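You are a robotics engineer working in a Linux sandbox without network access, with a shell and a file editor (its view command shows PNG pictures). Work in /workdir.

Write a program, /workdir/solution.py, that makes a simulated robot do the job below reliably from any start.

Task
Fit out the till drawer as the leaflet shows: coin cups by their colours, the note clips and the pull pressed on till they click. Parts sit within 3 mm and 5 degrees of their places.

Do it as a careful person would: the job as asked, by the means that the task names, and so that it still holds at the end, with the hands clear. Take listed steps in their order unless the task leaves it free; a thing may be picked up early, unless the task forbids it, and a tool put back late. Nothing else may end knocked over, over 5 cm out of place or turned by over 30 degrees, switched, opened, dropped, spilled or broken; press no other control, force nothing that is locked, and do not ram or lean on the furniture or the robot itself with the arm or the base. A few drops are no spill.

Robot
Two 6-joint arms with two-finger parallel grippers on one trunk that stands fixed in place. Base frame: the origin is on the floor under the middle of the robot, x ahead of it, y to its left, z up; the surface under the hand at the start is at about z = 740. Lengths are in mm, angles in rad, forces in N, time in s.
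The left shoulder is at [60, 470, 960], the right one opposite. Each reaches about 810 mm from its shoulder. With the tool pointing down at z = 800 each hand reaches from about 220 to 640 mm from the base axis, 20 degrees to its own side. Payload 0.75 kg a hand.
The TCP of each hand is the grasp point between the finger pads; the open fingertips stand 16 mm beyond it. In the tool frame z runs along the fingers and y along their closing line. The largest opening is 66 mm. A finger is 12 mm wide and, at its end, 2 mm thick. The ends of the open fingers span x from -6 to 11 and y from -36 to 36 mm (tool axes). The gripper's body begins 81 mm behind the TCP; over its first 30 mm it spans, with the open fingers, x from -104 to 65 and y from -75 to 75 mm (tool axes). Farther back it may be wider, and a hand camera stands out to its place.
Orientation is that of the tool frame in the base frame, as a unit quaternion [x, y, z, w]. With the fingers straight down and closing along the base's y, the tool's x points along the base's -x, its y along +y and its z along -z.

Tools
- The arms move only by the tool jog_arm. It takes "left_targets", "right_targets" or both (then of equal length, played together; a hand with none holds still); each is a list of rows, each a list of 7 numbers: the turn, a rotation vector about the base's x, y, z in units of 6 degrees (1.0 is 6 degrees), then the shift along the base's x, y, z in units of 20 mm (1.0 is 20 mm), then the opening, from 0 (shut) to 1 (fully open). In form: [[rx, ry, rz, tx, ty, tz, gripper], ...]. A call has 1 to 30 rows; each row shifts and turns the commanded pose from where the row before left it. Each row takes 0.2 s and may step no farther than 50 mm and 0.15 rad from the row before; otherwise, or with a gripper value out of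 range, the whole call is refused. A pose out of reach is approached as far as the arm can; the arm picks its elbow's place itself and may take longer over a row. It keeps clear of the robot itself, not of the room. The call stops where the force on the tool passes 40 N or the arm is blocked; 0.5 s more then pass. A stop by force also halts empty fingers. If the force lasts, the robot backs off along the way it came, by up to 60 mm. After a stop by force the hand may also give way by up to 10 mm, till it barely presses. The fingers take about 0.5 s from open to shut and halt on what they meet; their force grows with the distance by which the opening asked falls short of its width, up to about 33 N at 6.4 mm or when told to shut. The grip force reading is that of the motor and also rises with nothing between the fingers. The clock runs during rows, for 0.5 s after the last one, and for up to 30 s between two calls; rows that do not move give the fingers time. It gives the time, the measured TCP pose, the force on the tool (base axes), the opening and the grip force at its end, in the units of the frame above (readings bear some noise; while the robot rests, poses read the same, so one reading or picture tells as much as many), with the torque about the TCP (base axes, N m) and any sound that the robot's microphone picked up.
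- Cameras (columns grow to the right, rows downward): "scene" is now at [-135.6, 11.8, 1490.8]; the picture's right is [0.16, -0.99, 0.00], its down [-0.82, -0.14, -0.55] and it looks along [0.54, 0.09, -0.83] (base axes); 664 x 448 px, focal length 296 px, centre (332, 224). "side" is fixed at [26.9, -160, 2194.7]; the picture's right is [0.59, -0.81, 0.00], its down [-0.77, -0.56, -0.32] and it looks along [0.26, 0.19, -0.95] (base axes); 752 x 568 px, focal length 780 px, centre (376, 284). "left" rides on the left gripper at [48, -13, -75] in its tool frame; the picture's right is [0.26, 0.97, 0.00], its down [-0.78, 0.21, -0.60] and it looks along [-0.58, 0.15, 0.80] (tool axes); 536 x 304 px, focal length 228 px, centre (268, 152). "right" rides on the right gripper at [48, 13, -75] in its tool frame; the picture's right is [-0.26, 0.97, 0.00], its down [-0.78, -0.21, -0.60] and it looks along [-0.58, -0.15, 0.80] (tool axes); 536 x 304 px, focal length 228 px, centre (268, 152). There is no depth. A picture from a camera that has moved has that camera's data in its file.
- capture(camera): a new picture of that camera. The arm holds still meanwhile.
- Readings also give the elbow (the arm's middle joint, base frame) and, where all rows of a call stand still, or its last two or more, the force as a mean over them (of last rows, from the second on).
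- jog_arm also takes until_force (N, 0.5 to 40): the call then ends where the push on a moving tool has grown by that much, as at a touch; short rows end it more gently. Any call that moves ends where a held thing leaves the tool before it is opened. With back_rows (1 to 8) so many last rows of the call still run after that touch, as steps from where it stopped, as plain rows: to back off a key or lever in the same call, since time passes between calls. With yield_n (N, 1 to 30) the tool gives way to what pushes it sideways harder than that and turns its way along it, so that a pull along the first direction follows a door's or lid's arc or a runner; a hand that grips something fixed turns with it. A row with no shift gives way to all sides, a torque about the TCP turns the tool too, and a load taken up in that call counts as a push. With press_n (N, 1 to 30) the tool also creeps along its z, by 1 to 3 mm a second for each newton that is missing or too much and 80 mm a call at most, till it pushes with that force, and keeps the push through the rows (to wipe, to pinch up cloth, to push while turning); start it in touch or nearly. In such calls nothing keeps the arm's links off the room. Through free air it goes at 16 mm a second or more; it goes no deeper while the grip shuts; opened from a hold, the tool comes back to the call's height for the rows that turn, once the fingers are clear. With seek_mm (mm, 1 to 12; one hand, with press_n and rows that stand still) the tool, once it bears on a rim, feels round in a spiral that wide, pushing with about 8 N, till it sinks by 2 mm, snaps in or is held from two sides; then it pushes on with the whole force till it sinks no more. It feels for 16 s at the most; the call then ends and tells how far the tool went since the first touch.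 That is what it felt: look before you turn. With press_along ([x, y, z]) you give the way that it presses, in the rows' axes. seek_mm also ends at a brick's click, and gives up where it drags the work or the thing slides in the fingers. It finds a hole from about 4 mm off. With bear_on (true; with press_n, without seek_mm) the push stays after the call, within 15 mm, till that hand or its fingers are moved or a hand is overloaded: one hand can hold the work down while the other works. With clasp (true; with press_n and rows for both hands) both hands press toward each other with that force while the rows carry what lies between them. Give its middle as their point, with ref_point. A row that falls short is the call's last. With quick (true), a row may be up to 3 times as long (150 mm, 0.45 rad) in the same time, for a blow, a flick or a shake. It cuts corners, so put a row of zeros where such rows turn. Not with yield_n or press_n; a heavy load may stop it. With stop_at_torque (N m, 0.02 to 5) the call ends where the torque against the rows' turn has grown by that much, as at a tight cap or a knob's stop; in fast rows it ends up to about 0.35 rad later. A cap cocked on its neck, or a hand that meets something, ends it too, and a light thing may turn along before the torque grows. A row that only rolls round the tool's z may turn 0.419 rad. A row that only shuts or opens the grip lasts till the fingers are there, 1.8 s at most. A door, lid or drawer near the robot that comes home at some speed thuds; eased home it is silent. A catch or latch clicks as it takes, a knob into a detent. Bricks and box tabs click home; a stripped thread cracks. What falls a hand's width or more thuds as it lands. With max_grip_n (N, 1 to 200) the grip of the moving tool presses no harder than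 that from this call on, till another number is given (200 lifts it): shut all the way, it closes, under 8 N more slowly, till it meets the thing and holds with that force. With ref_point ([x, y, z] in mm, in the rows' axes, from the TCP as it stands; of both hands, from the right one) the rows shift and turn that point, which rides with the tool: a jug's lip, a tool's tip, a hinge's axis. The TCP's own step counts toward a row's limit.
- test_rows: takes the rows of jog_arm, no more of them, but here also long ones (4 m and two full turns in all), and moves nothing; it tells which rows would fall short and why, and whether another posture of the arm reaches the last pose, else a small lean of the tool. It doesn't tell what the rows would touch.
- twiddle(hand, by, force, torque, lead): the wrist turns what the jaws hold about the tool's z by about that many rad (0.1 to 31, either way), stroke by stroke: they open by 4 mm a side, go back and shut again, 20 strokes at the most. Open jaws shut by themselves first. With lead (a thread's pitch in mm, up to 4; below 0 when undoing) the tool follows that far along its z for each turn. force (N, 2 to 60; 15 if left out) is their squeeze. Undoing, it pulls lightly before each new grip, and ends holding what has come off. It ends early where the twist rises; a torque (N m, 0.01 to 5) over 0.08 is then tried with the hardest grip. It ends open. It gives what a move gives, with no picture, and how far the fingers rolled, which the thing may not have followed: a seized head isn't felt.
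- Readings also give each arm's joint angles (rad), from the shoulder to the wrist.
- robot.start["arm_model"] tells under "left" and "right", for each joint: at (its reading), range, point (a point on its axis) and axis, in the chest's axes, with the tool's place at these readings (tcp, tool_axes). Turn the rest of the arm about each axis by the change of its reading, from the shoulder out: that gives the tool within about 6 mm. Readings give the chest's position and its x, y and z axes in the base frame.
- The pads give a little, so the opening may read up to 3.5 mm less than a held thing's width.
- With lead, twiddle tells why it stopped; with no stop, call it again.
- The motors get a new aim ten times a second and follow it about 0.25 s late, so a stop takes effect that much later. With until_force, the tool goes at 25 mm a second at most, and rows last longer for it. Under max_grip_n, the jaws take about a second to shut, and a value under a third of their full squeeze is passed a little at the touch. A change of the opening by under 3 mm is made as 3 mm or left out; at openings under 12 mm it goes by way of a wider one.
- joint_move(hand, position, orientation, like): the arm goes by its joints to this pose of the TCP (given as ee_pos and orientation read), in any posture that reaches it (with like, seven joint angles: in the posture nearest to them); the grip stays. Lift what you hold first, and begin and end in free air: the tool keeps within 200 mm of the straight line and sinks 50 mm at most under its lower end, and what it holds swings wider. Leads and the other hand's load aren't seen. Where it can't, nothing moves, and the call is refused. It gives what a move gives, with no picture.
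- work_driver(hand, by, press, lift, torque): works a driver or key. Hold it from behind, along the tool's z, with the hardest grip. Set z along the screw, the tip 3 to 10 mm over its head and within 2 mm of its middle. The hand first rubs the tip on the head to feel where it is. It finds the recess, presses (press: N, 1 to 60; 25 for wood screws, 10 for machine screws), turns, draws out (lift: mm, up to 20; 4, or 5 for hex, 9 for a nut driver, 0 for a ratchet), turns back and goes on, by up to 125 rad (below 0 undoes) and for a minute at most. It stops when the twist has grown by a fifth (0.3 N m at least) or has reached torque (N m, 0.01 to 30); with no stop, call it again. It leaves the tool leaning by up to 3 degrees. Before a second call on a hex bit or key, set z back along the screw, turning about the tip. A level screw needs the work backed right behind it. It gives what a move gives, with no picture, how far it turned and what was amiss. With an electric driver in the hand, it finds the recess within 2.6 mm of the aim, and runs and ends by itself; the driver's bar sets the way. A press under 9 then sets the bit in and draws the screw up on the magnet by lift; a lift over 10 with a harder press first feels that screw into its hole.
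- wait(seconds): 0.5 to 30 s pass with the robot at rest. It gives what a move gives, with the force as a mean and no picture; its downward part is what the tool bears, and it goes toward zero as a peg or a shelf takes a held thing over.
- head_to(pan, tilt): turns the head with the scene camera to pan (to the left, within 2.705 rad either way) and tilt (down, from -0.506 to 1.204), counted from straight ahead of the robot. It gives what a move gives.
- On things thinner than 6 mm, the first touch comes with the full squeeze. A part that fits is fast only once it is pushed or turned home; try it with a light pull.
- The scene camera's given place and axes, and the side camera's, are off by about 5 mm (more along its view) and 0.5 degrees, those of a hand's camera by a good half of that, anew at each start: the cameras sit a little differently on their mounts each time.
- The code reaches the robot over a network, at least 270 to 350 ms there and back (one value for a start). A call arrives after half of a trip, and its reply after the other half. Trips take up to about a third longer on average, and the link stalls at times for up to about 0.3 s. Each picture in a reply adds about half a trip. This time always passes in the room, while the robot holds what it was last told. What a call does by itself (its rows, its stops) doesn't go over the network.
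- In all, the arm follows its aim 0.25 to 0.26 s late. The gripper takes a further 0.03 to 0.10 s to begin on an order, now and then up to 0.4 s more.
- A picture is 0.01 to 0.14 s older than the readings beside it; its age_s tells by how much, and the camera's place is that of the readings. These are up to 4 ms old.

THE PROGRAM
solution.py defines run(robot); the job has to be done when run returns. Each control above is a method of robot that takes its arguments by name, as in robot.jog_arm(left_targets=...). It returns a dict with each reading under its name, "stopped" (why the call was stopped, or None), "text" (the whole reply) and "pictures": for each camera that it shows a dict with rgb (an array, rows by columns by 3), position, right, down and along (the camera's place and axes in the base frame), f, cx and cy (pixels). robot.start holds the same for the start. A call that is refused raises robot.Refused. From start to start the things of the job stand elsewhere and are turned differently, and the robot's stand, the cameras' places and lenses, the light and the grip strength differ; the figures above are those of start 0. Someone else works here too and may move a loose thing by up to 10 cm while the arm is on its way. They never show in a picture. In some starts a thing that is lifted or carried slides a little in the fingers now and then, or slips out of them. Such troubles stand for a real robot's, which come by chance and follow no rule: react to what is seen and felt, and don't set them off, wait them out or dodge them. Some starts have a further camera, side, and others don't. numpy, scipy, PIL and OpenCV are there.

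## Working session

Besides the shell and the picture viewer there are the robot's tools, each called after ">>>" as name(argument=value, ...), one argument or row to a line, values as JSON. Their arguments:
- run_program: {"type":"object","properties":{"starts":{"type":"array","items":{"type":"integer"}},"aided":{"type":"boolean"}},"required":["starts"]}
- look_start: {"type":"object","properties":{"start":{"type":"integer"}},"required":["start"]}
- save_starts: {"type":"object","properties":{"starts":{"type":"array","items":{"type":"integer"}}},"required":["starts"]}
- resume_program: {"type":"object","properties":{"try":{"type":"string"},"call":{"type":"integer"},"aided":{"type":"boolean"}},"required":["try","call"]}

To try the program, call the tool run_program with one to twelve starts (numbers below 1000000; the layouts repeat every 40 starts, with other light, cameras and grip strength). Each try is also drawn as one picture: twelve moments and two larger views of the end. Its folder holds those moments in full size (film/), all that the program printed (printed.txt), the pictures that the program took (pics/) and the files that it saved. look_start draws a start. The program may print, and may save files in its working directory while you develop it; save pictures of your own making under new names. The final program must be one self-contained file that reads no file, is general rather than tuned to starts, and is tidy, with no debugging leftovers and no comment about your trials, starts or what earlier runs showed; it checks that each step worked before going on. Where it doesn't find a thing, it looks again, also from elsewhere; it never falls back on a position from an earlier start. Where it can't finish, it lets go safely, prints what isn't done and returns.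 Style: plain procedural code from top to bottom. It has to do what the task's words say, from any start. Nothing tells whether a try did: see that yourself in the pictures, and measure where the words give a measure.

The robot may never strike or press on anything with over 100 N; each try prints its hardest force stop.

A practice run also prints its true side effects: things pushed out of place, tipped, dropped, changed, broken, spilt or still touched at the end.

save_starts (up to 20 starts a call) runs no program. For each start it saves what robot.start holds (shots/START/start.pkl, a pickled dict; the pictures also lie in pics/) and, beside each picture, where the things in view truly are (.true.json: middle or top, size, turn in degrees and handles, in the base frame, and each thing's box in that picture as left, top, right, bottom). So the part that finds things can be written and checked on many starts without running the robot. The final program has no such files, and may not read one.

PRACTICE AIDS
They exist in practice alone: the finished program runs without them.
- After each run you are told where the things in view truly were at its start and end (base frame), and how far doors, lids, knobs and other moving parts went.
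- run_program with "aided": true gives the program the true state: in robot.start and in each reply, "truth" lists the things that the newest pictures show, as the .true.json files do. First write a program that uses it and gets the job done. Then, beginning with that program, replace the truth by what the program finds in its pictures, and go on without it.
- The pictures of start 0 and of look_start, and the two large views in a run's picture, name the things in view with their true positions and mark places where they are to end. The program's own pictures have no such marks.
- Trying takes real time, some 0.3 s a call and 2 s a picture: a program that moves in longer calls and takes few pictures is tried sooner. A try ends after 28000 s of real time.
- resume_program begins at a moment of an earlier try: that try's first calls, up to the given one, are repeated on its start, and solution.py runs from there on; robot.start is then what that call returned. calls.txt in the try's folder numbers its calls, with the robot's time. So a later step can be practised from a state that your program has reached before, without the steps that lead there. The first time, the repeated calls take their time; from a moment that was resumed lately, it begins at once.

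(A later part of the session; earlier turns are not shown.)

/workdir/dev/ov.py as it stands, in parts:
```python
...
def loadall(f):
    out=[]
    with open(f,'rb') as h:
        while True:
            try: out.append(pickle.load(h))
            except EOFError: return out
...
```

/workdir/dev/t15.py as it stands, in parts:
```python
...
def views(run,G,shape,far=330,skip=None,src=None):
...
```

>>> run_program(
  starts=[201,202,203,204,205,206,207,208,209,210,211,212],
  aided=true,
)

```text
start 201: the program ran to its end; ended at 2164 s after 1060 calls; force stops 0; side effects: none; picture: runs/056_start201/film.png
truly, at the start (base frame, mm): till drawer box middle [406.0, 37.0, 767.0], turned -88.0 degrees; long divider middle [387.0, -195.0, 757.0], turned 1.0 degrees; long divider middle [387.0, -233.0, 757.0], turned 1.0 degrees; short divider middle [388.0, -271.0, 757.0], turned 1.0 degrees; short divider middle [388.0, -309.0, 757.0], turned 1.0 degrees; short divider middle [388.0, -347.0, 757.0], turned 1.0 degrees; oak front middle [386.0, -152.0, 767.0], turned -179.0 degrees; coin cup middle [356.0, 401.0, 760.0], turned -90.0 degrees; coin cup middle [313.0, 547.0, 760.0], turned -91.0 degrees; coin cup middle [317.0, 236.0, 760.0], turned -119.0 degrees; coin cup middle [250.0, 338.0, 760.0], turned -85.0 degrees; coin cup middle [451.0, 401.0, 760.0], turned 163.0 degrees; coin cup middle [287.0, 444.0, 760.0], turned -100.0 degrees; coin cup middle [238.0, 277.0, 760.0], turned 67.0 degrees; coin cup middle [327.0, 315.0, 760.0], turned -153.0 degrees; brass pull middle [248.0, 71.0, 748.0], turned -97.0 degrees
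truly, at the end (base frame, mm): till drawer box middle [417.0, 33.0, 767.0], turned -87.0 degrees; long divider middle [392.0, 32.0, 761.0], turned 93.0 degrees; long divider middle [336.0, 29.0, 761.0], turned 93.0 degrees; short divider middle [418.0, 106.0, 761.0], turned 3.0 degrees; short divider middle [423.0, 34.0, 761.0], turned 3.0 degrees; short divider middle [427.0, -38.0, 761.0], turned 3.0 degrees; oak front middle [312.0, 28.0, 771.0], turned -87.0 degrees; coin cup middle [357.0, 155.0, 768.0], turned -87.0 degrees; coin cup middle [360.0, 83.0, 768.0], turned 93.0 degrees; coin cup middle [358.0, 122.0, 768.0], turned -87.0 degrees; coin cup middle [366.0, -21.0, 768.0], turned 93.0 degrees; coin cup middle [362.0, 51.0, 768.0], turned 93.0 degrees; coin cup middle [364.0, 12.0, 768.0], turned -87.0 degrees; coin cup middle [368.0, -60.0, 768.0], turned 93.0 degrees; coin cup middle [370.0, -94.0, 768.0], turned -87.0 degrees; brass pull middle [299.0, 27.0, 771.0], turned -87.0 degrees
SURVEY t=137 b 1 d 3 d 3 d? 4 d 4 d 5 f? 3 c 2 c 2 c 1 c 1 c 1 c 1 c 0 c 1 p 2 unknown: []
0:199 1:324 2:449 3:536 4:625 5:706 6:812 7:877 8:957 9:1022 10:1100 11:1205 12:1311 13:1389 14:1531 15:1649 16:1961 17:2050 18:2154

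start 202: the program ran to its end; ended at 2207 s after 1083 calls; force stops 0; side effects: none; picture: runs/056_start202/film.png
truly, at the start (base frame, mm): till drawer box middle [483.0, -128.0, 767.0], turned 167.0 degrees; long divider middle [403.0, -370.0, 757.0], turned -5.0 degrees; long divider middle [400.0, -407.0, 757.0], turned -5.0 degrees; short divider middle [397.0, -445.0, 757.0], turned -5.0 degrees; short divider middle [394.0, -483.0, 757.0], turned -5.0 degrees; short divider middle [391.0, -521.0, 757.0], turned -5.0 degrees; oak front middle [407.0, -327.0, 767.0], turned 175.0 degrees; coin cup middle [385.0, 243.0, 760.0], turned -85.0 degrees; coin cup middle [356.0, 325.0, 760.0], turned -4.0 degrees; coin cup middle [423.0, 53.0, 760.0], turned 62.0 degrees; coin cup middle [320.0, 165.0, 760.0], turned -104.0 degrees; coin cup middle [436.0, 377.0, 760.0], turned -80.0 degrees; coin cup middle [292.0, 301.0, 760.0], turned 32.0 degrees; coin cup middle [323.0, 95.0, 760.0], turned -76.0 degrees; coin cup middle [474.0, 207.0, 760.0], turned -159.0 degrees; brass pull middle [283.0, -28.0, 748.0], turned -83.0 degrees
truly, at the end (base frame, mm): till drawer box middle [418.0, -79.0, 767.0], turned -180.0 degrees; long divider middle [418.0, 2.0, 761.0], turned -180.0 degrees; long divider middle [418.0, -53.0, 761.0], turned 0.0 degrees; short divider middle [418.0, -85.0, 761.0], turned -90.0 degrees; short divider middle [346.0, -85.0, 761.0], turned -90.0 degrees; short divider middle [490.0, -84.0, 761.0], turned -90.0 degrees; oak front middle [418.0, 26.0, 771.0], turned -180.0 degrees; coin cup middle [542.0, -25.0, 768.0], turned 0.0 degrees; coin cup middle [510.0, -25.0, 768.0], turned -179.0 degrees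; coin cup middle [471.0, -26.0, 768.0], turned 0.0 degrees; coin cup middle [438.0, -26.0, 768.0], turned -180.0 degrees; coin cup middle [399.0, -26.0, 768.0], turned -180.0 degrees; coin cup middle [366.0, -26.0, 768.0], turned -179.0 degrees; coin cup middle [293.0, -25.0, 768.0], turned 0.0 degrees; coin cup middle [326.0, -26.0, 768.0], turned -180.0 degrees; brass pull middle [418.0, 40.0, 771.0], turned -180.0 degrees
SURVEY t=147 b 6 d 7 d 7 d? 7 d? 8 d 8 f? 5 c 3 c 2 c 4 c 4 c 2 c 3 c 4 c 4 p 5 unknown: []
0:316 1:434 2:520 3:635 4:721 5:796 6:963 7:1059 8:1164 9:1246 10:1328 11:1423 12:1489 13:1559 14:1671 15:1761 16:1985 17:2097 18:2196

start 203: the program ran to its end; ended at 2717 s after 1301 calls; force stops 0; side effects: none; picture: runs/056_start203/film.png
truly, at the start (base frame, mm): till drawer box middle [554.0, 1.0, 767.0], turned -96.0 degrees; long divider middle [448.0, -268.0, 757.0], turned 0.0 degrees; long divider middle [448.0, -306.0, 757.0], turned 0.0 degrees; short divider middle [447.0, -344.0, 757.0], turned 0.0 degrees; short divider middle [447.0, -382.0, 757.0], turned 0.0 degrees; short divider middle [447.0, -420.0, 757.0], turned 0.0 degrees; oak front middle [448.0, -225.0, 767.0], turned 180.0 degrees; coin cup middle [397.0, 355.0, 760.0], turned -71.0 degrees; coin cup middle [391.0, 446.0, 760.0], turned 164.0 degrees; coin cup middle [440.0, 203.0, 760.0], turned -94.0 degrees; coin cup middle [310.0, 312.0, 760.0], turned -79.0 degrees; coin cup middle [398.0, 516.0, 760.0], turned -101.0 degrees; coin cup middle [316.0, 421.0, 760.0], turned -135.0 degrees; coin cup middle [308.0, 136.0, 760.0], turned -145.0 degrees; coin cup middle [389.0, 283.0, 760.0], turned -118.0 degrees; brass pull middle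 [303.0, -11.0, 748.0], turned -84.0 degrees
truly, at the end (base frame, mm): till drawer box middle [477.0, 37.0, 767.0], turned -57.0 degrees; long divider middle [456.0, 23.0, 761.0], turned 123.0 degrees; long divider middle [409.0, -8.0, 761.0], turned 123.0 degrees; short divider middle [442.0, 100.0, 761.0], turned 33.0 degrees; short divider middle [482.0, 40.0, 761.0], turned 33.0 degrees; short divider middle [521.0, -20.0, 761.0], turned 33.0 degrees; oak front middle [389.0, -21.0, 771.0], turned -57.0 degrees; coin cup middle [381.0, 84.0, 768.0], turned -57.0 degrees; coin cup middle [364.0, 112.0, 768.0], turned 123.0 degrees; coin cup middle [403.0, 52.0, 768.0], turned -57.0 degrees; coin cup middle [421.0, 25.0, 768.0], turned -57.0 degrees; coin cup middle [472.0, -260.0, 760.0], turned 18.0 degrees; coin cup middle [461.0, -36.0, 768.0], turned -57.0 degrees; coin cup middle [501.0, -96.0, 768.0], turned 124.0 degrees; coin cup middle [482.0, -69.0, 768.0], turned 123.0 degrees; brass pull middle [378.0, -28.0, 771.0], turned -57.0 degrees
SURVEY t=132 b 6 d 4 d 4 d? 3 d? 2 d 2 f 4 c 7 c 8 c 6 c? 7 c 8 c 8 c 6 c 7 p 5 unknown: []
0:304 1:366 2:496 3:664 4:759 5:836 6:919 7:988 8:1090 9:1164 10:1251 11:1727 12:1843 13:1956 14:2057 15:2252 16:2505 17:2622 18:2707

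start 204: the program ran to its end; ended at 2478 s after 1193 calls; force stops 0; side effects: none; picture: runs/056_start204/film.png
truly, at the start (base frame, mm): till drawer box middle [547.0, -42.0, 767.0], turned -92.0 degrees; long divider middle [513.0, -280.0, 757.0], turned -2.0 degrees; long divider middle [512.0, -318.0, 757.0], turned -2.0 degrees; short divider middle [510.0, -356.0, 757.0], turned -2.0 degrees; short divider middle [509.0, -394.0, 757.0], turned -2.0 degrees; short divider middle [508.0, -432.0, 757.0], turned -2.0 degrees; oak front middle [515.0, -237.0, 767.0], turned 178.0 degrees; coin cup middle [529.0, 330.0, 760.0], turned -1.0 degrees; coin cup middle [434.0, 523.0, 760.0], turned 153.0 degrees; coin cup middle [466.0, 194.0, 760.0], turned -179.0 degrees; coin cup middle [397.0, 278.0, 760.0], turned -18.0 degrees; coin cup middle [619.0, 493.0, 760.0], turned 9.0 degrees; coin cup middle [454.0, 441.0, 760.0], turned -34.0 degrees; coin cup middle [405.0, 164.0, 760.0], turned -97.0 degrees; coin cup middle [470.0, 265.0, 760.0], turned -104.0 degrees; brass pull middle [383.0, 45.0, 748.0], turned -91.0 degrees
truly, at the end (base frame, mm): till drawer box middle [485.0, 70.0, 767.0], turned -115.0 degrees; long divider middle [462.0, 80.0, 761.0], turned 65.0 degrees; long divider middle [411.0, 103.0, 761.0], turned -115.0 degrees; short divider middle [460.0, 1.0, 761.0], turned -24.0 degrees; short divider middle [520.0, 133.0, 761.0], turned -24.0 degrees; short divider middle [490.0, 67.0, 761.0], turned -24.0 degrees; oak front middle [389.0, 113.0, 771.0], turned -115.0 degrees; coin cup middle [487.0, 204.0, 768.0], turned -114.0 degrees; coin cup middle [458.0, 139.0, 768.0], turned 66.0 degrees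; coin cup middle [474.0, 175.0, 768.0], turned 66.0 degrees; coin cup middle [444.0, 110.0, 768.0], turned -115.0 degrees; coin cup middle [415.0, 44.0, 768.0], turned -115.0 degrees; coin cup middle [428.0, 74.0, 768.0], turned -115.0 degrees; coin cup middle [384.0, -22.0, 768.0], turned 65.0 degrees; coin cup middle [398.0, 8.0, 768.0], turned -115.0 degrees; brass pull middle [377.0, 119.0, 771.0], turned -115.0 degrees
SURVEY t=159 b 5 d 7 d 7 d? 7 d? 7 d? 6 f 6 c 5 c 4 c 4 c 3 c? 5 c 4 c 3 c 4 p 4 unknown: []
0:426 1:539 2:693 3:829 4:938 5:1019 6:1136 7:1204 8:1288 9:1367 10:1459 11:1535 12:1609 13:1690 14:1827 15:1891 16:2271 17:2378 18:2465

start 205: the program ran to its end; ended at 2429 s after 1175 calls; force stops 0; side effects: none; picture: runs/056_start205/film.png
truly, at the start (base frame, mm): till drawer box middle [568.0, -48.0, 767.0], turned -87.0 degrees; long divider middle [518.0, -294.0, 757.0], turned 2.0 degrees; long divider middle [519.0, -332.0, 757.0], turned 2.0 degrees; short divider middle [521.0, -370.0, 757.0], turned 2.0 degrees; short divider middle [522.0, -408.0, 757.0], turned 2.0 degrees; short divider middle [524.0, -446.0, 757.0], turned 2.0 degrees; oak front middle [516.0, -251.0, 767.0], turned -178.0 degrees; coin cup middle [438.0, 345.0, 760.0], turned -108.0 degrees; coin cup middle [338.0, 367.0, 760.0], turned -64.0 degrees; coin cup middle [514.0, 148.0, 760.0], turned -85.0 degrees; coin cup middle [344.0, 235.0, 760.0], turned -120.0 degrees; coin cup middle [413.0, 423.0, 760.0], turned -54.0 degrees; coin cup middle [356.0, 297.0, 760.0], turned -96.0 degrees; coin cup middle [387.0, 140.0, 760.0], turned -69.0 degrees; coin cup middle [424.0, 230.0, 760.0], turned -106.0 degrees; brass pull middle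 [391.0, 29.0, 748.0], turned -94.0 degrees
truly, at the end (base frame, mm): till drawer box middle [466.0, -37.0, 767.0], turned -102.0 degrees; long divider middle [441.0, -32.0, 761.0], turned 78.0 degrees; long divider middle [386.0, -20.0, 761.0], turned 78.0 degrees; short divider middle [456.0, -109.0, 761.0], turned -12.0 degrees; short divider middle [471.0, -38.0, 761.0], turned -12.0 degrees; short divider middle [486.0, 32.0, 761.0], turned -12.0 degrees; oak front middle [363.0, -16.0, 771.0], turned -102.0 degrees; coin cup middle [432.0, 64.0, 768.0], turned 78.0 degrees; coin cup middle [439.0, 96.0, 768.0], turned -102.0 degrees; coin cup middle [424.0, 26.0, 768.0], turned -102.0 degrees; coin cup middle [409.0, -45.0, 768.0], turned 78.0 degrees; coin cup middle [417.0, -7.0, 768.0], turned 78.0 degrees; coin cup middle [403.0, -76.0, 768.0], turned -102.0 degrees; coin cup middle [388.0, -147.0, 768.0], turned 78.0 degrees; coin cup middle [394.0, -115.0, 768.0], turned -102.0 degrees; brass pull middle [350.0, -13.0, 771.0], turned -102.0 degrees
SURVEY t=193 b 10 d 6 d 6 d? 6 d? 6 d? 8 f? 8 c 10 c 9 c 10 c 9 c 10 c 9 c 9 c 10 p 8 unknown: []
0:327 1:394 2:500 3:596 4:691 5:786 6:892 7:962 8:1034 9:1289 10:1399 11:1489 12:1622 13:1702 14:1826 15:1939 16:2189 17:2298 18:2419

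start 206: the program ran to its end; ended at 2291 s after 1161 calls; force stops 0; side effects: none; picture: runs/056_start206/film.png
truly, at the start (base frame, mm): till drawer box middle [462.0, -25.0, 767.0], turned -88.0 degrees; long divider middle [452.0, -248.0, 757.0], turned 1.0 degrees; long divider middle [453.0, -286.0, 757.0], turned 1.0 degrees; short divider middle [454.0, -324.0, 757.0], turned 1.0 degrees; short divider middle [455.0, -362.0, 757.0], turned 1.0 degrees; short divider middle [455.0, -400.0, 757.0], turned 1.0 degrees; oak front middle [452.0, -205.0, 767.0], turned -179.0 degrees; coin cup middle [435.0, 403.0, 760.0], turned -94.0 degrees; coin cup middle [349.0, 541.0, 760.0], turned -159.0 degrees; coin cup middle [290.0, 109.0, 760.0], turned -93.0 degrees; coin cup middle [292.0, 292.0, 760.0], turned -103.0 degrees; coin cup middle [538.0, 479.0, 760.0], turned 84.0 degrees; coin cup middle [339.0, 405.0, 760.0], turned 153.0 degrees; coin cup middle [369.0, 205.0, 760.0], turned 57.0 degrees; coin cup middle [398.0, 290.0, 760.0], turned 76.0 degrees; brass pull middle [292.0, 35.0, 748.0], turned -84.0 degrees
truly, at the end (base frame, mm): till drawer box middle [440.0, -1.0, 767.0], turned -101.0 degrees; long divider middle [416.0, 4.0, 761.0], turned 79.0 degrees; long divider middle [361.0, 15.0, 761.0], turned 79.0 degrees; short divider middle [446.0, -2.0, 761.0], turned -11.0 degrees; short divider middle [460.0, 69.0, 761.0], turned -11.0 degrees; short divider middle [432.0, -73.0, 761.0], turned -11.0 degrees; oak front middle [337.0, 19.0, 771.0], turned -101.0 degrees; coin cup middle [398.0, 61.0, 768.0], turned -101.0 degrees; coin cup middle [412.0, 131.0, 768.0], turned 79.0 degrees; coin cup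 middle [405.0, 99.0, 768.0], turned -101.0 degrees; coin cup middle [384.0, -10.0, 768.0], turned 79.0 degrees; coin cup middle [378.0, -42.0, 768.0], turned 79.0 degrees; coin cup middle [392.0, 29.0, 768.0], turned 79.0 degrees; coin cup middle [364.0, -113.0, 768.0], turned 79.0 degrees; coin cup middle [370.0, -80.0, 768.0], turned -101.0 degrees; brass pull middle [324.0, 21.0, 771.0], turned -101.0 degrees
SURVEY t=135 b 1 d 1 d 2 d? 3 d? 2 d? 2 f? 2 c 3 c 3 c 1 c 1 c 4 c 2 c 1 c 2 p 1 unknown: []
0:239 1:329 2:444 3:581 4:686 5:899 6:1009 7:1074 8:1149 9:1217 10:1297 11:1414 12:1485 13:1601 14:1699 15:1813 16:2108 17:2203 18:2281

start 207: the program ran to its end; ended at 2166 s after 1084 calls; force stops 0; side effects: none; picture: runs/056_start207/film.png
truly, at the start (base frame, mm): till drawer box middle [570.0, 62.0, 767.0], turned -78.0 degrees; long divider middle [518.0, -198.0, 757.0], turned 5.0 degrees; long divider middle [521.0, -236.0, 757.0], turned 5.0 degrees; short divider middle [525.0, -274.0, 757.0], turned 5.0 degrees; short divider middle [529.0, -312.0, 757.0], turned 5.0 degrees; short divider middle [532.0, -349.0, 757.0], turned 5.0 degrees; oak front middle [514.0, -155.0, 767.0], turned -175.0 degrees; coin cup middle [421.0, 474.0, 760.0], turned 162.0 degrees; coin cup middle [331.0, 469.0, 760.0], turned 16.0 degrees; coin cup middle [417.0, 257.0, 760.0], turned -86.0 degrees; coin cup middle [338.0, 324.0, 760.0], turned -90.0 degrees; coin cup middle [342.0, 566.0, 760.0], turned 32.0 degrees; coin cup middle [324.0, 396.0, 760.0], turned -84.0 degrees; coin cup middle [332.0, 229.0, 760.0], turned -84.0 degrees; coin cup middle [419.0, 370.0, 760.0], turned -105.0 degrees; brass pull middle [367.0, 27.0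, 748.0], turned -52.0 degrees
truly, at the end (base frame, mm): till drawer box middle [444.0, 47.0, 767.0], turned -81.0 degrees; long divider middle [419.0, 43.0, 761.0], turned 99.0 degrees; long divider middle [363.0, 34.0, 761.0], turned 99.0 degrees; short divider middle [449.0, 48.0, 761.0], turned 9.0 degrees; short divider middle [460.0, -23.0, 761.0], turned 9.0 degrees; short divider middle [437.0, 119.0, 761.0], turned 9.0 degrees; oak front middle [340.0, 31.0, 771.0], turned -81.0 degrees; coin cup middle [376.0, 129.0, 768.0], turned 99.0 degrees; coin cup middle [371.0, 161.0, 768.0], turned -81.0 degrees; coin cup middle [382.0, 90.0, 768.0], turned -81.0 degrees; coin cup middle [394.0, 19.0, 768.0], turned -81.0 degrees; coin cup middle [387.0, 59.0, 768.0], turned -81.0 degrees; coin cup middle [399.0, -13.0, 768.0], turned 99.0 degrees; coin cup middle [405.0, -52.0, 768.0], turned 99.0 degrees; coin cup middle [410.0, -84.0, 768.0], turned -81.0 degrees; brass pull middle [327.0, 28.0, 771.0], turned 99.0 degrees
SURVEY t=135 b 7 d 6 d 6 d? 5 d? 5 d 6 f 6 c 10 c 9 c 8 c 7 c 10 c 9 c 7 c 9 p 5 unknown: []
0:309 1:381 2:510 3:617 4:712 5:786 6:862 7:925 8:991 9:1070 10:1136 11:1233 12:1311 13:1423 14:1506 15:1563 16:1875 17:2027 18:2156

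start 208: the program ran to its end; ended at 2390 s after 1171 calls; force stops 0; side effects: none; picture: runs/056_start208/film.png
truly, at the start (base frame, mm): till drawer box middle [443.0, -56.0, 767.0], turned -101.0 degrees; long divider middle [377.0, -301.0, 757.0], turned -4.0 degrees; long divider middle [374.0, -338.0, 757.0], turned -4.0 degrees; short divider middle [371.0, -376.0, 757.0], turned -4.0 degrees; short divider middle [368.0, -414.0, 757.0], turned -4.0 degrees; short divider middle [365.0, -452.0, 757.0], turned -4.0 degrees; oak front middle [380.0, -258.0, 767.0], turned 176.0 degrees; coin cup middle [342.0, 347.0, 760.0], turned -122.0 degrees; coin cup middle [266.0, 425.0, 760.0], turned -11.0 degrees; coin cup middle [358.0, 167.0, 760.0], turned -27.0 degrees; coin cup middle [282.0, 243.0, 760.0], turned -73.0 degrees; coin cup middle [338.0, 469.0, 760.0], turned 0.0 degrees; coin cup middle [262.0, 332.0, 760.0], turned -132.0 degrees; coin cup middle [250.0, 166.0, 760.0], turned -179.0 degrees; coin cup middle [398.0, 234.0, 760.0], turned -71.0 degrees; brass pull middle [270.0, -88.0, 748.0], turned -85.0 degrees
truly, at the end (base frame, mm): till drawer box middle [419.0, -29.0, 767.0], turned -73.0 degrees; long divider middle [342.0, -53.0, 761.0], turned -73.0 degrees; long divider middle [395.0, -37.0, 761.0], turned 107.0 degrees; short divider middle [403.0, 41.0, 761.0], turned 17.0 degrees; short divider middle [446.0, -96.0, 761.0], turned 17.0 degrees; short divider middle [424.0, -27.0, 761.0], turned 17.0 degrees; oak front middle [319.0, -60.0, 771.0], turned -73.0 degrees; coin cup middle [352.0, 5.0, 768.0], turned 107.0 degrees; coin cup middle [341.0, 43.0, 768.0], turned -73.0 degrees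; coin cup middle [331.0, 73.0, 768.0], turned -73.0 degrees; coin cup middle [374.0, -63.0, 768.0], turned 107.0 degrees; coin cup middle [362.0, -25.0, 768.0], turned 108.0 degrees; coin cup middle [384.0, -95.0, 768.0], turned -73.0 degrees; coin cup middle [396.0, -132.0, 768.0], turned -73.0 degrees; coin cup middle [406.0, -164.0, 768.0], turned -73.0 degrees; brass pull middle [306.0, -64.0, 771.0], turned -73.0 degrees
SURVEY t=310 b 4 d 5 d 6 d 6 d 6 d 7 f 5 c 2 c 1 c 4 c 3 c 1 c 3 c 4 c 3 p 5 unknown: []
0:449 1:590 2:670 3:771 4:862 5:930 6:1010 7:1079 8:1156 9:1230 10:1312 11:1417 12:1510 13:1848 14:1937 15:1989 16:2221 17:2307 18:2380

start 209: the program ran to its end; ended at 2940 s after 1366 calls; force stops 0; side effects: none; picture: runs/056_start209/film.png
truly, at the start (base frame, mm): till drawer box middle [499.0, -26.0, 767.0], turned -87.0 degrees; long divider middle [454.0, -291.0, 757.0], turned 3.0 degrees; long divider middle [456.0, -329.0, 757.0], turned 3.0 degrees; short divider middle [458.0, -367.0, 757.0], turned 3.0 degrees; short divider middle [460.0, -405.0, 757.0], turned 3.0 degrees; short divider middle [462.0, -443.0, 757.0], turned 3.0 degrees; oak front middle [452.0, -248.0, 767.0], turned -177.0 degrees; coin cup middle [474.0, 201.0, 760.0], turned -109.0 degrees; coin cup middle [302.0, 374.0, 760.0], turned 113.0 degrees; coin cup middle [375.0, 168.0, 760.0], turned 5.0 degrees; coin cup middle [393.0, 301.0, 760.0], turned 92.0 degrees; coin cup middle [414.0, 486.0, 760.0], turned 179.0 degrees; coin cup middle [298.0, 269.0, 760.0], turned -92.0 degrees; coin cup middle [292.0, 160.0, 760.0], turned -4.0 degrees; coin cup middle [376.0, 247.0, 760.0], turned -87.0 degrees; brass pull middle [299.0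, 72.0, 748.0], turned -71.0 degrees
truly, at the end (base frame, mm): till drawer box middle [498.0, -45.0, 767.0], turned -89.0 degrees; long divider middle [417.0, -46.0, 761.0], turned 91.0 degrees; long divider middle [473.0, -45.0, 761.0], turned 91.0 degrees; short divider middle [504.0, -44.0, 761.0], turned 1.0 degrees; short divider middle [506.0, -116.0, 761.0], turned 1.0 degrees; short divider middle [502.0, 28.0, 761.0], turned 1.0 degrees; oak front middle [393.0, -47.0, 771.0], turned -89.0 degrees; coin cup middle [443.0, 47.0, 768.0], turned -89.0 degrees; coin cup middle [442.0, 79.0, 768.0], turned 91.0 degrees; coin cup middle [444.0, 7.0, 768.0], turned -89.0 degrees; coin cup middle [445.0, -25.0, 768.0], turned 91.0 degrees; coin cup middle [446.0, -65.0, 768.0], turned -89.0 degrees; coin cup middle [447.0, -97.0, 768.0], turned 91.0 degrees; coin cup middle [448.0, -137.0, 768.0], turned -89.0 degrees; coin cup middle [448.0, -169.0, 768.0], turned -89.0 degrees; brass pull middle [333.0, 455.0, 748.0], turned -26.0 degrees
SURVEY t=144 b 4 d 3 d 3 d? 3 d? 3 d 3 f? 3 c 5 c 4 c 4 c 4 c 5 c 4 c 4 c 5 p 5 unknown: []
0:394 1:457 2:580 3:679 4:762 5:919 6:990 7:1053 8:1123 9:1199 10:1295 11:1378 12:1450 13:1522 14:1597 15:1677 16:2133 17!!:2936

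start 210: the program ran to its end; ended at 2383 s after 1146 calls; force stops 0; side effects: none; picture: runs/056_start210/film.png
truly, at the start (base frame, mm): till drawer box middle [481.0, -107.0, 767.0], turned -16.0 degrees; long divider middle [390.0, -330.0, 757.0], turned -5.0 degrees; long divider middle [386.0, -368.0, 757.0], turned -5.0 degrees; short divider middle [383.0, -406.0, 757.0], turned -5.0 degrees; short divider middle [395.0, -445.0, 757.0], turned -5.0 degrees; short divider middle [376.0, -481.0, 757.0], turned -5.0 degrees; oak front middle [394.0, -287.0, 767.0], turned 175.0 degrees; coin cup middle [392.0, 320.0, 760.0], turned -120.0 degrees; coin cup middle [320.0, 463.0, 760.0], turned 90.0 degrees; coin cup middle [454.0, 95.0, 760.0], turned 17.0 degrees; coin cup middle [383.0, 112.0, 760.0], turned -122.0 degrees; coin cup middle [396.0, 425.0, 760.0], turned 75.0 degrees; coin cup middle [308.0, 223.0, 760.0], turned -64.0 degrees; coin cup middle [282.0, 132.0, 760.0], turned -134.0 degrees; coin cup middle [424.0, 208.0, 760.0], turned -112.0 degrees; brass pull middle [274.0, 30.0, 748.0], turned -76.0 degrees
truly, at the end (base frame, mm): till drawer box middle [429.0, -82.0, 767.0], turned -26.0 degrees; long divider middle [393.0, -155.0, 761.0], turned -26.0 degrees; long divider middle [418.0, -105.0, 761.0], turned -26.0 degrees; short divider middle [431.0, -77.0, 761.0], turned 64.0 degrees; short divider middle [496.0, -109.0, 761.0], turned 64.0 degrees; short divider middle [367.0, -45.0, 761.0], turned 64.0 degrees; oak front middle [383.0, -177.0, 771.0], turned -26.0 degrees; coin cup middle [358.0, -107.0, 768.0], turned 154.0 degrees; coin cup middle [323.0, -89.0, 768.0], turned -26.0 degrees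; coin cup middle [294.0, -75.0, 768.0], turned -26.0 degrees; coin cup middle [387.0, -121.0, 768.0], turned 154.0 degrees; coin cup middle [451.0, -153.0, 768.0], turned 154.0 degrees; coin cup middle [422.0, -138.0, 768.0], turned 154.0 degrees; coin cup middle [517.0, -185.0, 768.0], turned 154.0 degrees; coin cup middle [487.0, -170.0, 768.0], turned 154.0 degrees; brass pull middle [377.0, -188.0, 771.0], turned -26.0 degrees
SURVEY t=180 b 2 d 2 d 3 d? 3 d? 2 d? 3 f 2 c 2 c 2 c 2 c 2 c 2 c 2 c 2 c 1 p 2 unknown: []
0:315 1:373 2:474 3:612 4:712 5:781 6:863 7:1006 8:1147 9:1232 10:1385 11:1498 12:1577 13:1684 14:1768 15:1934 16:2171 17:2288 18:2371

start 211: the program ran to its end; ended at 2339 s after 1134 calls; force stops 0; side effects: none; picture: runs/056_start211/film.png
truly, at the start (base frame, mm): till drawer box middle [550.0, 66.0, 767.0], turned -80.0 degrees; long divider middle [499.0, -188.0, 757.0], turned 6.0 degrees; long divider middle [503.0, -226.0, 757.0], turned 6.0 degrees; short divider middle [508.0, -264.0, 757.0], turned 6.0 degrees; short divider middle [512.0, -302.0, 757.0], turned 6.0 degrees; short divider middle [516.0, -339.0, 757.0], turned 6.0 degrees; oak front middle [494.0, -146.0, 767.0], turned -174.0 degrees; coin cup middle [371.0, 400.0, 760.0], turned -163.0 degrees; coin cup middle [318.0, 584.0, 760.0], turned -76.0 degrees; coin cup middle [370.0, 275.0, 760.0], turned -100.0 degrees; coin cup middle [287.0, 356.0, 760.0], turned -86.0 degrees; coin cup middle [428.0, 531.0, 760.0], turned -12.0 degrees; coin cup middle [301.0, 489.0, 760.0], turned -149.0 degrees; coin cup middle [298.0, 243.0, 760.0], turned -20.0 degrees; coin cup middle [364.0, 331.0, 760.0], turned -86.0 degrees; brass pull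 middle [340.0, 144.0, 748.0], turned -69.0 degrees
truly, at the end (base frame, mm): till drawer box middle [431.0, 58.0, 767.0], turned -74.0 degrees; long divider middle [353.0, 36.0, 761.0], turned 106.0 degrees; long divider middle [407.0, 51.0, 761.0], turned 106.0 degrees; short divider middle [417.0, 129.0, 761.0], turned 15.0 degrees; short divider middle [456.0, -10.0, 761.0], turned 15.0 degrees; short divider middle [436.0, 59.0, 761.0], turned 15.0 degrees; oak front middle [330.0, 30.0, 771.0], turned -74.0 degrees; coin cup middle [347.0, 164.0, 768.0], turned 106.0 degrees; coin cup middle [366.0, 95.0, 768.0], turned 106.0 degrees; coin cup middle [355.0, 133.0, 768.0], turned -74.0 degrees; coin cup middle [394.0, -6.0, 768.0], turned 105.0 degrees; coin cup middle [375.0, 64.0, 768.0], turned -74.0 degrees; coin cup middle [385.0, 25.0, 768.0], turned 105.0 degrees; coin cup middle [404.0, -44.0, 768.0], turned 106.0 degrees; coin cup middle [413.0, -76.0, 768.0], turned -75.0 degrees; brass pull middle [317.0, 27.0, 771.0], turned -74.0 degrees
SURVEY t=142 b 0 d 1 d 1 d? 1 d? 1 d? 2 f? 1 c 1 c 2 c 1 c 1 c 1 c 1 c 1 c 1 p 1 unknown: []
0:328 1:396 2:540 3:634 4:733 5:850 6:960 7:1032 8:1110 9:1180 10:1258 11:1358 12:1465 13:1556 14:1635 15:1807 16:2098 17:2204 18:2329

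start 212: the program ran to its end; ended at 2081 s after 1053 calls; force stops 0; side effects: none; picture: runs/056_start212/film.png
truly, at the start (base frame, mm): till drawer box middle [492.0, -15.0, 767.0], turned -70.0 degrees; long divider middle [397.0, -262.0, 757.0], turned -3.0 degrees; long divider middle [395.0, -300.0, 757.0], turned -3.0 degrees; short divider middle [393.0, -338.0, 757.0], turned -3.0 degrees; short divider middle [374.0, -375.0, 757.0], turned -3.0 degrees; short divider middle [388.0, -414.0, 757.0], turned -3.0 degrees; oak front middle [400.0, -219.0, 767.0], turned 177.0 degrees; coin cup middle [346.0, 313.0, 760.0], turned 114.0 degrees; coin cup middle [305.0, 420.0, 760.0], turned -76.0 degrees; coin cup middle [381.0, 233.0, 760.0], turned -95.0 degrees; coin cup middle [303.0, 225.0, 760.0], turned -180.0 degrees; coin cup middle [453.0, 528.0, 760.0], turned 143.0 degrees; coin cup middle [267.0, 337.0, 760.0], turned -121.0 degrees; coin cup middle [272.0, 103.0, 760.0], turned 157.0 degrees; coin cup middle [416.0, 327.0, 760.0], turned -6.0 degrees; brass pull middle [259.0, -28.0, 748.0], turned -73.0 degrees
truly, at the end (base frame, mm): till drawer box middle [433.0, 7.0, 767.0], turned -69.0 degrees; long divider middle [357.0, -22.0, 761.0], turned 111.0 degrees; long divider middle [410.0, -1.0, 761.0], turned -69.0 degrees; short divider middle [438.0, 10.0, 761.0], turned 21.0 degrees; short divider middle [412.0, 77.0, 761.0], turned 21.0 degrees; short divider middle [465.0, -57.0, 761.0], turned 21.0 degrees; oak front middle [335.0, -30.0, 771.0], turned -69.0 degrees; coin cup middle [338.0, 104.0, 768.0], turned 111.0 degrees; coin cup middle [364.0, 38.0, 768.0], turned -69.0 degrees; coin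 cup middle [350.0, 74.0, 768.0], turned -69.0 degrees; coin cup middle [390.0, -29.0, 768.0], turned 111.0 degrees; coin cup middle [376.0, 7.0, 768.0], turned 111.0 degrees; coin cup middle [402.0, -59.0, 768.0], turned -69.0 degrees; coin cup middle [428.0, -127.0, 768.0], turned -69.0 degrees; coin cup middle [417.0, -97.0, 768.0], turned 111.0 degrees; brass pull middle [323.0, -35.0, 771.0], turned -69.0 degrees
SURVEY t=141 b 3 d 5 d 4 d 4 d 4 d? 4 f 4 c 4 c 3 c 3 c 3 c 4 c 3 c 3 c 3 p 3 unknown: []
0:294 1:361 2:451 3:539 4:642 5:727 6:800 7:871 8:941 9:1010 10:1086 11:1154 12:1234 13:1336 14:1466 15:1548 16:1815 17:2005 18:2071
```

```bash
cd /workdir/dev; python3 st.py 056_start203 10 11 12 | cut -c1-1500; python3 st.py 056 14 16 | cut -c1-420; python3 st.py 056_start209 17 | cut -c1-2500; grep -c REFUSED ../runs/056*/trace.txt | grep -v ":0"
```

```text
203 10 @571 L49 a6 29/29 16/17 3/3 R(1/1)
203 11 @612 L49 a3 [637]!a part slipped out of the! c R32=34.5 [654]!the fingers did not close on! R32=34.5 R32=34.5 [674]!the fingers did not close on! NUDGE [ 65. -38. 0.] 61.85 [689]!the box is not where it! c R32=34.5 [706]!the fingers did not close on! R32=34.5 R32=34.5 [725]!the fingers did not close on! NUDGE [ 6. -43. 0.] 59.28 [735]!a hand cannot reach that far! [740]!the box is not where it! u u u c R32=34.5 [773]!the fingers did not close on! R32=34.3 R49 a2 32/33 18/19 3/3 R(-0/1)
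203 12 @820 L49 R49 a3 28/29 16/16 4/4 R(0/1)
201 14 @686 L16.4 R2.7 L16.4 a3 1/1 -0/-0 R(-2/1) *snap R(0/1)
201 16 @811 L16.4 R16.4 R16.4 a1 5/5 2/2 2/2 R(-1/2) R(-1/1) R(0/1) R(0/1) L16.4 16/17 a2 6/7 1/2 1/3 *snap R(-0/0)
202 14 @757 L2.7 R16.4 a3 2/3 -1/0 R(-2/0) *snap R(-0/1)
202 16 @857 L16.4 R16.4 a2 2/2 0/2 R(-2/-0) R(-2/-0) R(-2/-0) R(-2/-0) R16.4 21/24 a3 2/3 *snap -1/-1 R(-1/1)
203 14 @925 L20 a3 1/3 -1/3 R(2/2) *snap R(-0/1)
203 16 @1066 L2.7 R20 L16.4 a1 2/2 1/2 R(-1/1) R(0/1) R(0/1) R(0/1) L16.4 14/17 a3 2/3 0/1 *snap R(0/1)
204 14 @807 L20 a1 9/10 21/21 a3 0/1 -0/1 R(-1/1) *snap R(-0/1)
204 16 @906 SLID1 L2.7 R16.4 a3 9/10 17/19 a2 2/2 1/2 R(-1/2) R(-1/1) R(-1/0) R(-2/0) R16.4 14/16 R16.4 a3 2/2 1/2 *snap R(-0/0)
205 14 @811 L16.4 a7 1/2 1/1 R(-0/1) *snap R(-0/-0)
205 16 @933 L2.7 R20 a3 2/2 -1/-1 R(-2/-0) R(-1/0) R(-1/0) R(-1/0) R20 19/20 a1 3/3 -2/-2 R(-2/0) *snap R(-1/0)
206 14 @811 L20 a2 1/2 1/2 R(-0/1) *snap R(-0/1)
206 16 @919 L16.2 R16.4 a2 4/4 4/4 R(-1/2) R(0/2) R(0/1) R(-0/1) R16.4 16/17 DROP [ 622. -138. 828.] [1015]!a part slipped out of the! c L16.4 R16.4 a3 0/1 -1/0 *snap R(-1/-0)
207 14 @699 L16.4 a3 1/1 0/1 R(-1/1) *snap R(-0/0)
207 16 @773 L16.4 R2.7 L16.4 L16.4 a3 5/5 1/2 1/2 R(-2/2) R(1/2) R(-1/1) R(-0/0) L16.4 17/19 a2 3/3 1/1 *snap R(-1/0)
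208 14 @891 L16.4 a3 1/1 1/1 R(-2/1) *snap R(-0/2)
208 16 @965 L16.4 a2 3/3 2/2 R(-2/3) R(-0/1) R(-0/1) R(-0/0) L16.4 14/17 a4 2/2 1/2 *snap R(-0/1)
209 14 @756 L16.4 a1 2/2 0/1 R(-1/1) *snap R(-0/1)
209 16 @832 L2.7 R20 a4 4/6 -4/27 -1/6 1/2 1/2 R(-2/3) R(-1/1) R(-1/0) R(-2/-0) R20 19/21 DROP [592. -27. 853.] [964]!a part slipped out of the! u u c L16.4 R20 a7 4/5 1/3 -1/2 *snap R(-2/-0)
210 14 @798 L16.4 a2 1/2 -0/-0 R(-2/0) *snap R(-0/1)
210 16 @926 L2.7 R20 a1 1/1 -2/-1 R(-2/-0) R(-1/0) R(-1/0) R(-1/0) L16.4 14/17 a1 4/5 1/1 -0/0 *snap R(-0/1)
211 14 @745 L16.4 a1 1/2 1/1 R(-2/1) *snap R(-0/1)
211 16 @868 L2.7 R20 L16.4 a2 2/2 1/1 R(0/1) R(0/0) R(-0/1) R(-0/0) L16.4=19.8 [971]!the fingers did not close on! L16.4 19/21 a7 3/3 *snap -1/-1 R(-0/0)
212 14 @666 L16.4 L16.4 a3 4/5 -1/-1 -1/-1 R(-2/0) *snap R(-0/0)
212 16 @776 L2.7 R20 a4 2/2 2/2 R(-2/2) R(0/1) R(0/0) R(-0/0) L16.4 18/21 a2 5/5 2/2 1/2 *snap R(0/1)
209 17 @1041 [1041]!no way to take a note! [1045]!the note clip can be neither! u u c [1080]!the fingers met something on the! [1084]!no way to take a note! [1086]!the note clip can be neither! u u u u u u u u u u u u u u u u u u u u u u [1221]!no note clip is to be! u u u u u c [1261]!no way to take a note! u u u u c [1279]!no way to take a note! [1281]!the note clip can be neither! c [1287]!no way to take a note! u c [1297]!no way to take a note! NUDGE [ 13. -109. 0.] 0.0 [1312]!the box is not where it! c [1319]!no way to take a note! [1321]!the note clip can be neither! u c [1329]!no way to take a note! u u u u u
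```

```bash
cd /workdir/dev && grep -v " fit \|truth\|way round" ../runs/056_start203/trace.txt | awk '$1>=630 && $1<=820' | cut -c1-130 | grep -v "finds\|doubt" | head -90; ls ../runs/056_start203/v | sed 's/.png//' | sort -n | awk '$1>=632 && $1<=820' | tr '\n' ' '
```

```text
631 1288 aim [ 2.1  -0.1  43.91] [ 6.34 -0.05 47.34]
634 1292 aim [ 4.49 -1.21 41.54] [ 4.68 -1.02 41.88]
636 1296 aim [ 0.84 -1.1  38.79] [ 1.14 -0.92 38.98]
637 1299   reply jog_arm stopped in row 7 (left hand): the held thing left the tool; the commanded pose is now the measured one {'
637 1299 TROUBLE a part slipped out of the fingers
643 1316   detect yellow cup 0.61 [397. -38. 793.] True
645 1322   confirmed yellow cup 0.37
645 1322 pick cost 7.29 ['yellow cup', 'right'] [np.int64(311), 13]
652 1340 closed right yellow cup 32 34.5
654 1343 TROUBLE the fingers did not close on the yellow cup as they should
654 1343 pick cost 9.92 ['yellow cup', 'right'] [np.int64(409), 13]
662 1360 closed right yellow cup 32 34.5
664 1363 TROUBLE the fingers did not close on the yellow cup as they should
664 1363 pick cost 11.66 ['yellow cup', 'right'] [np.int64(313), 13]
672 1380 closed right yellow cup 32 34.5
674 1383 TROUBLE the fingers did not close on the yellow cup as they should
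676 1386 MARK NUDGE [ 65. -38.   0.] 61.85
689 1434 TROUBLE the box is not where it was
690 1434   detect box 0.74 [504. -25. 740.] True
693 1441   detect yellow cup 0.58 [456. -77. 788.] True
695 1446   confirmed yellow cup 0.69
695 1446 pick cost 15.63 ['yellow cup', 'right'] [np.int64(54), 5]
697 1450 pick cost 10.1 ['yellow cup', 'right'] [np.int64(314), 13]
704 1466 closed right yellow cup 32 34.5
706 1468 TROUBLE the fingers did not close on the yellow cup as they should
706 1468 pick cost 9.86 ['yellow cup', 'right'] [np.int64(316), 13]
714 1485 closed right yellow cup 32 34.5
716 1489 TROUBLE the fingers did not close on the yellow cup as they should
716 1489 pick cost 11.5 ['yellow cup', 'right'] [np.int64(313), 13]
723 1507 closed right yellow cup 32 34.5
725 1510 TROUBLE the fingers did not close on the yellow cup as they should
727 1512 MARK NUDGE [  6. -43.   0.] 59.28
735 1541   reply jog_arm None {'right hand out of reach, approached as far as the arm can': "row 1 (row 1: the arm can't take that
735 1541 TROUBLE a hand cannot reach that far
740 1550 TROUBLE the box is not where it was
741 1550   detect box 0.74 [505. -47. 740.] True
744 1558   detect yellow cup 0.53 [ 453. -100.  795.] True
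746 1562   unconfirmed yellow cup False 0.24
748 1566   detect yellow cup 0.49 [ 455. -108.  800.] True
750 1571   unconfirmed yellow cup False 0.29
750 1571   detect yellow cup 0.48 [ 459. -101.  797.] True
752 1576   unconfirmed yellow cup True 0.34
752 1576   detect yellow cup 0.44 [ 465. -103.  799.] True
754 1582   confirmed yellow cup 0.61
754 1582 pick cost 12.87 ['yellow cup', 'right'] [np.int64(5), 13]
758 1593 pick cost 12.61 ['yellow cup', 'right'] [np.int64(2), 13]
763 1606 pick cost 10.1 ['yellow cup', 'right'] [np.int64(314), 13]
771 1625 closed right yellow cup 32 34.5
773 1628 TROUBLE the fingers did not close on the yellow cup as they should
773 1628 pick cost 9.19 ['yellow cup', 'right'] [np.int64(314), 13]
780 1642 closed right yellow cup 32 34.3
781 1644 direct [inf inf]
781 1644 change 12.1 6.24
787 1659 pick cost 1.11 ['yellow cup', 'right'] [np.int64(264), 13]
794 1670 closed right yellow cup 49 48.3
795 1672 direct [0.26 0.04]
795 1672 change 12.1 8.1
801 1682 aim [ 2.99 -1.18 43.96] [ 3.23 -0.81 44.51]
803 1685 aim [ 3.27  0.28 41.03] [ 3.44  0.45 41.15]
806 1700 pressed 32.48 [-2.4, -3.1, 1.0]
807 1700 height [ 0.37  0.89 32.06] [ 0.72  1.18 32.55]
811 1716 pressed 18.09 [0.4, 1.6, 1.8]
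812 1716 height [-0.74  0.2  17.86] [ 0.12  0.45 18.63]
814 1720 pressed 3.01 [0.3, 1.1, 1.7]
815 1720 height [0.49 0.14 3.01] [0.61 0.27 3.19]
820 1727 RESULT yellow cup True False [-0.18 -0.16 -0.07] [0.9  0.24 0.9 ]
820 1727 STEP 12 grey cup cpu 105 real 2993
820 1727 pick cost 9.12 ['grey cup', 'left'] [np.int64(264), 13]
633 634 636 641 643 645 647 649 656 658 666 668 676 688 689 690 691 693 695 697 699 701 708 710 718 720 727 739 740 741 742 744 746 748 750 752 754 756 758 761 763 765 767 775 777 783 789 791 797 799 801 803 807 812 815 820 
```

```bash
cd /workdir/dev && grep -v " fit \|way round" ../runs/056_start203/trace.txt | awk '$1>=612 && $1<=637' | cut -c1-130 | grep -v "finds\|truth after"; python3 ov.py 056_start203 3 .8 631 634 636 643 645 649 695 754 820; python3 - <<'E'
from ov import loadall
for v in loadall('/workdir/runs/056_start203/views.pkl'):
    if v['call'] in (631,634,636,641,645,656,693,754,783,820): print(v['call'],[(t['centre'],t['yaw'],t['tilt']) for t in v['truth'] if 'cup' in t['name'] and t['centre'][1]<10 ])
E
```

```text
612 1251 RESULT yellow cup True False [-1.73 -0.22  0.63] [-1.21  0.13  1.35]
612 1251 STEP 11 yellow cup cpu 57 real 2193
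612 1251 pick cost 1.57 ['yellow cup', 'left'] [np.int64(263), 13]
619 1265 closed left yellow cup 49 48.3
620 1267 direct [1.57  inf]
620 1267 change 13.41 7.68
624 1274 doubt 0.76
626 1280 doubt 0.65
628 1285 doubt 0.43
631 1288 aim [ 2.1  -0.1  43.91] [ 6.34 -0.05 47.34]
634 1292 aim [ 4.49 -1.21 41.54] [ 4.68 -1.02 41.88]
636 1296 aim [ 0.84 -1.1  38.79] [ 1.14 -0.92 38.98]
637 1299   reply jog_arm stopped in row 7 (left hand): the held thing left the tool; the commanded pose is now the measured one {'
637 1299 TROUBLE a part slipped out of the fingers
631 [([400.0, -4.0, 768.0], 96.0, 0), ([405.0, -42.0, 814.0], -84.0, 7)]
634 [([400.0, -4.0, 768.0], 96.0, 0), ([403.0, -43.0, 810.0], -84.0, 1)]
636 [([400.0, -4.0, 768.0], 96.0, 0), ([402.0, -39.0, 807.0], -84.0, 1)]
641 [([400.0, -5.0, 768.0], 96.0, 0), ([405.0, -38.0, 780.0], -84.0, 39)]
641 [([400.0, -5.0, 768.0], 96.0, 0), ([405.0, -38.0, 780.0], -84.0, 39)]
645 [([400.0, -5.0, 768.0], 96.0, 0), ([405.0, -38.0, 780.0], -84.0, 39)]
656 [([400.0, -7.0, 768.0], 96.0, 0), ([405.0, -39.0, 780.0], -84.0, 39)]
693 [([457.0, -9.0, 768.0], -87.0, 0), ([460.0, -49.0, 768.0], 95.0, 0), ([465.0, -82.0, 780.0], -87.0, 45)]
693 [([457.0, -9.0, 768.0], -87.0, 0), ([460.0, -49.0, 768.0], 95.0, 0), ([465.0, -82.0, 780.0], -87.0, 45)]
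693 [([457.0, -9.0, 768.0], -87.0, 0), ([460.0, -49.0, 768.0], 95.0, 0), ([465.0, -82.0, 780.0], -87.0, 45)]
754 [([458.0, 4.0, 768.0], -90.0, 0), ([458.0, -28.0, 768.0], -90.0, 0), ([459.0, -68.0, 768.0], 90.0, 0), ([461.0, -101.0, 780.0], -90.0, 42)]
783 [([458.0, 4.0, 768.0], -90.0, 0), ([458.0, -28.0, 768.0], -90.0, 0), ([475.0, -258.0, 827.0], 18.0, 39), ([447.0, -277.0, 834.0], -162.0, 3)]
820 [([458.0, 4.0, 768.0], -90.0, 0), ([458.0, -28.0, 768.0], -90.0, 0), ([472.0, -260.0, 760.0], 18.0, 0), ([459.0, -101.0, 768.0], -89.0, 0)]
```

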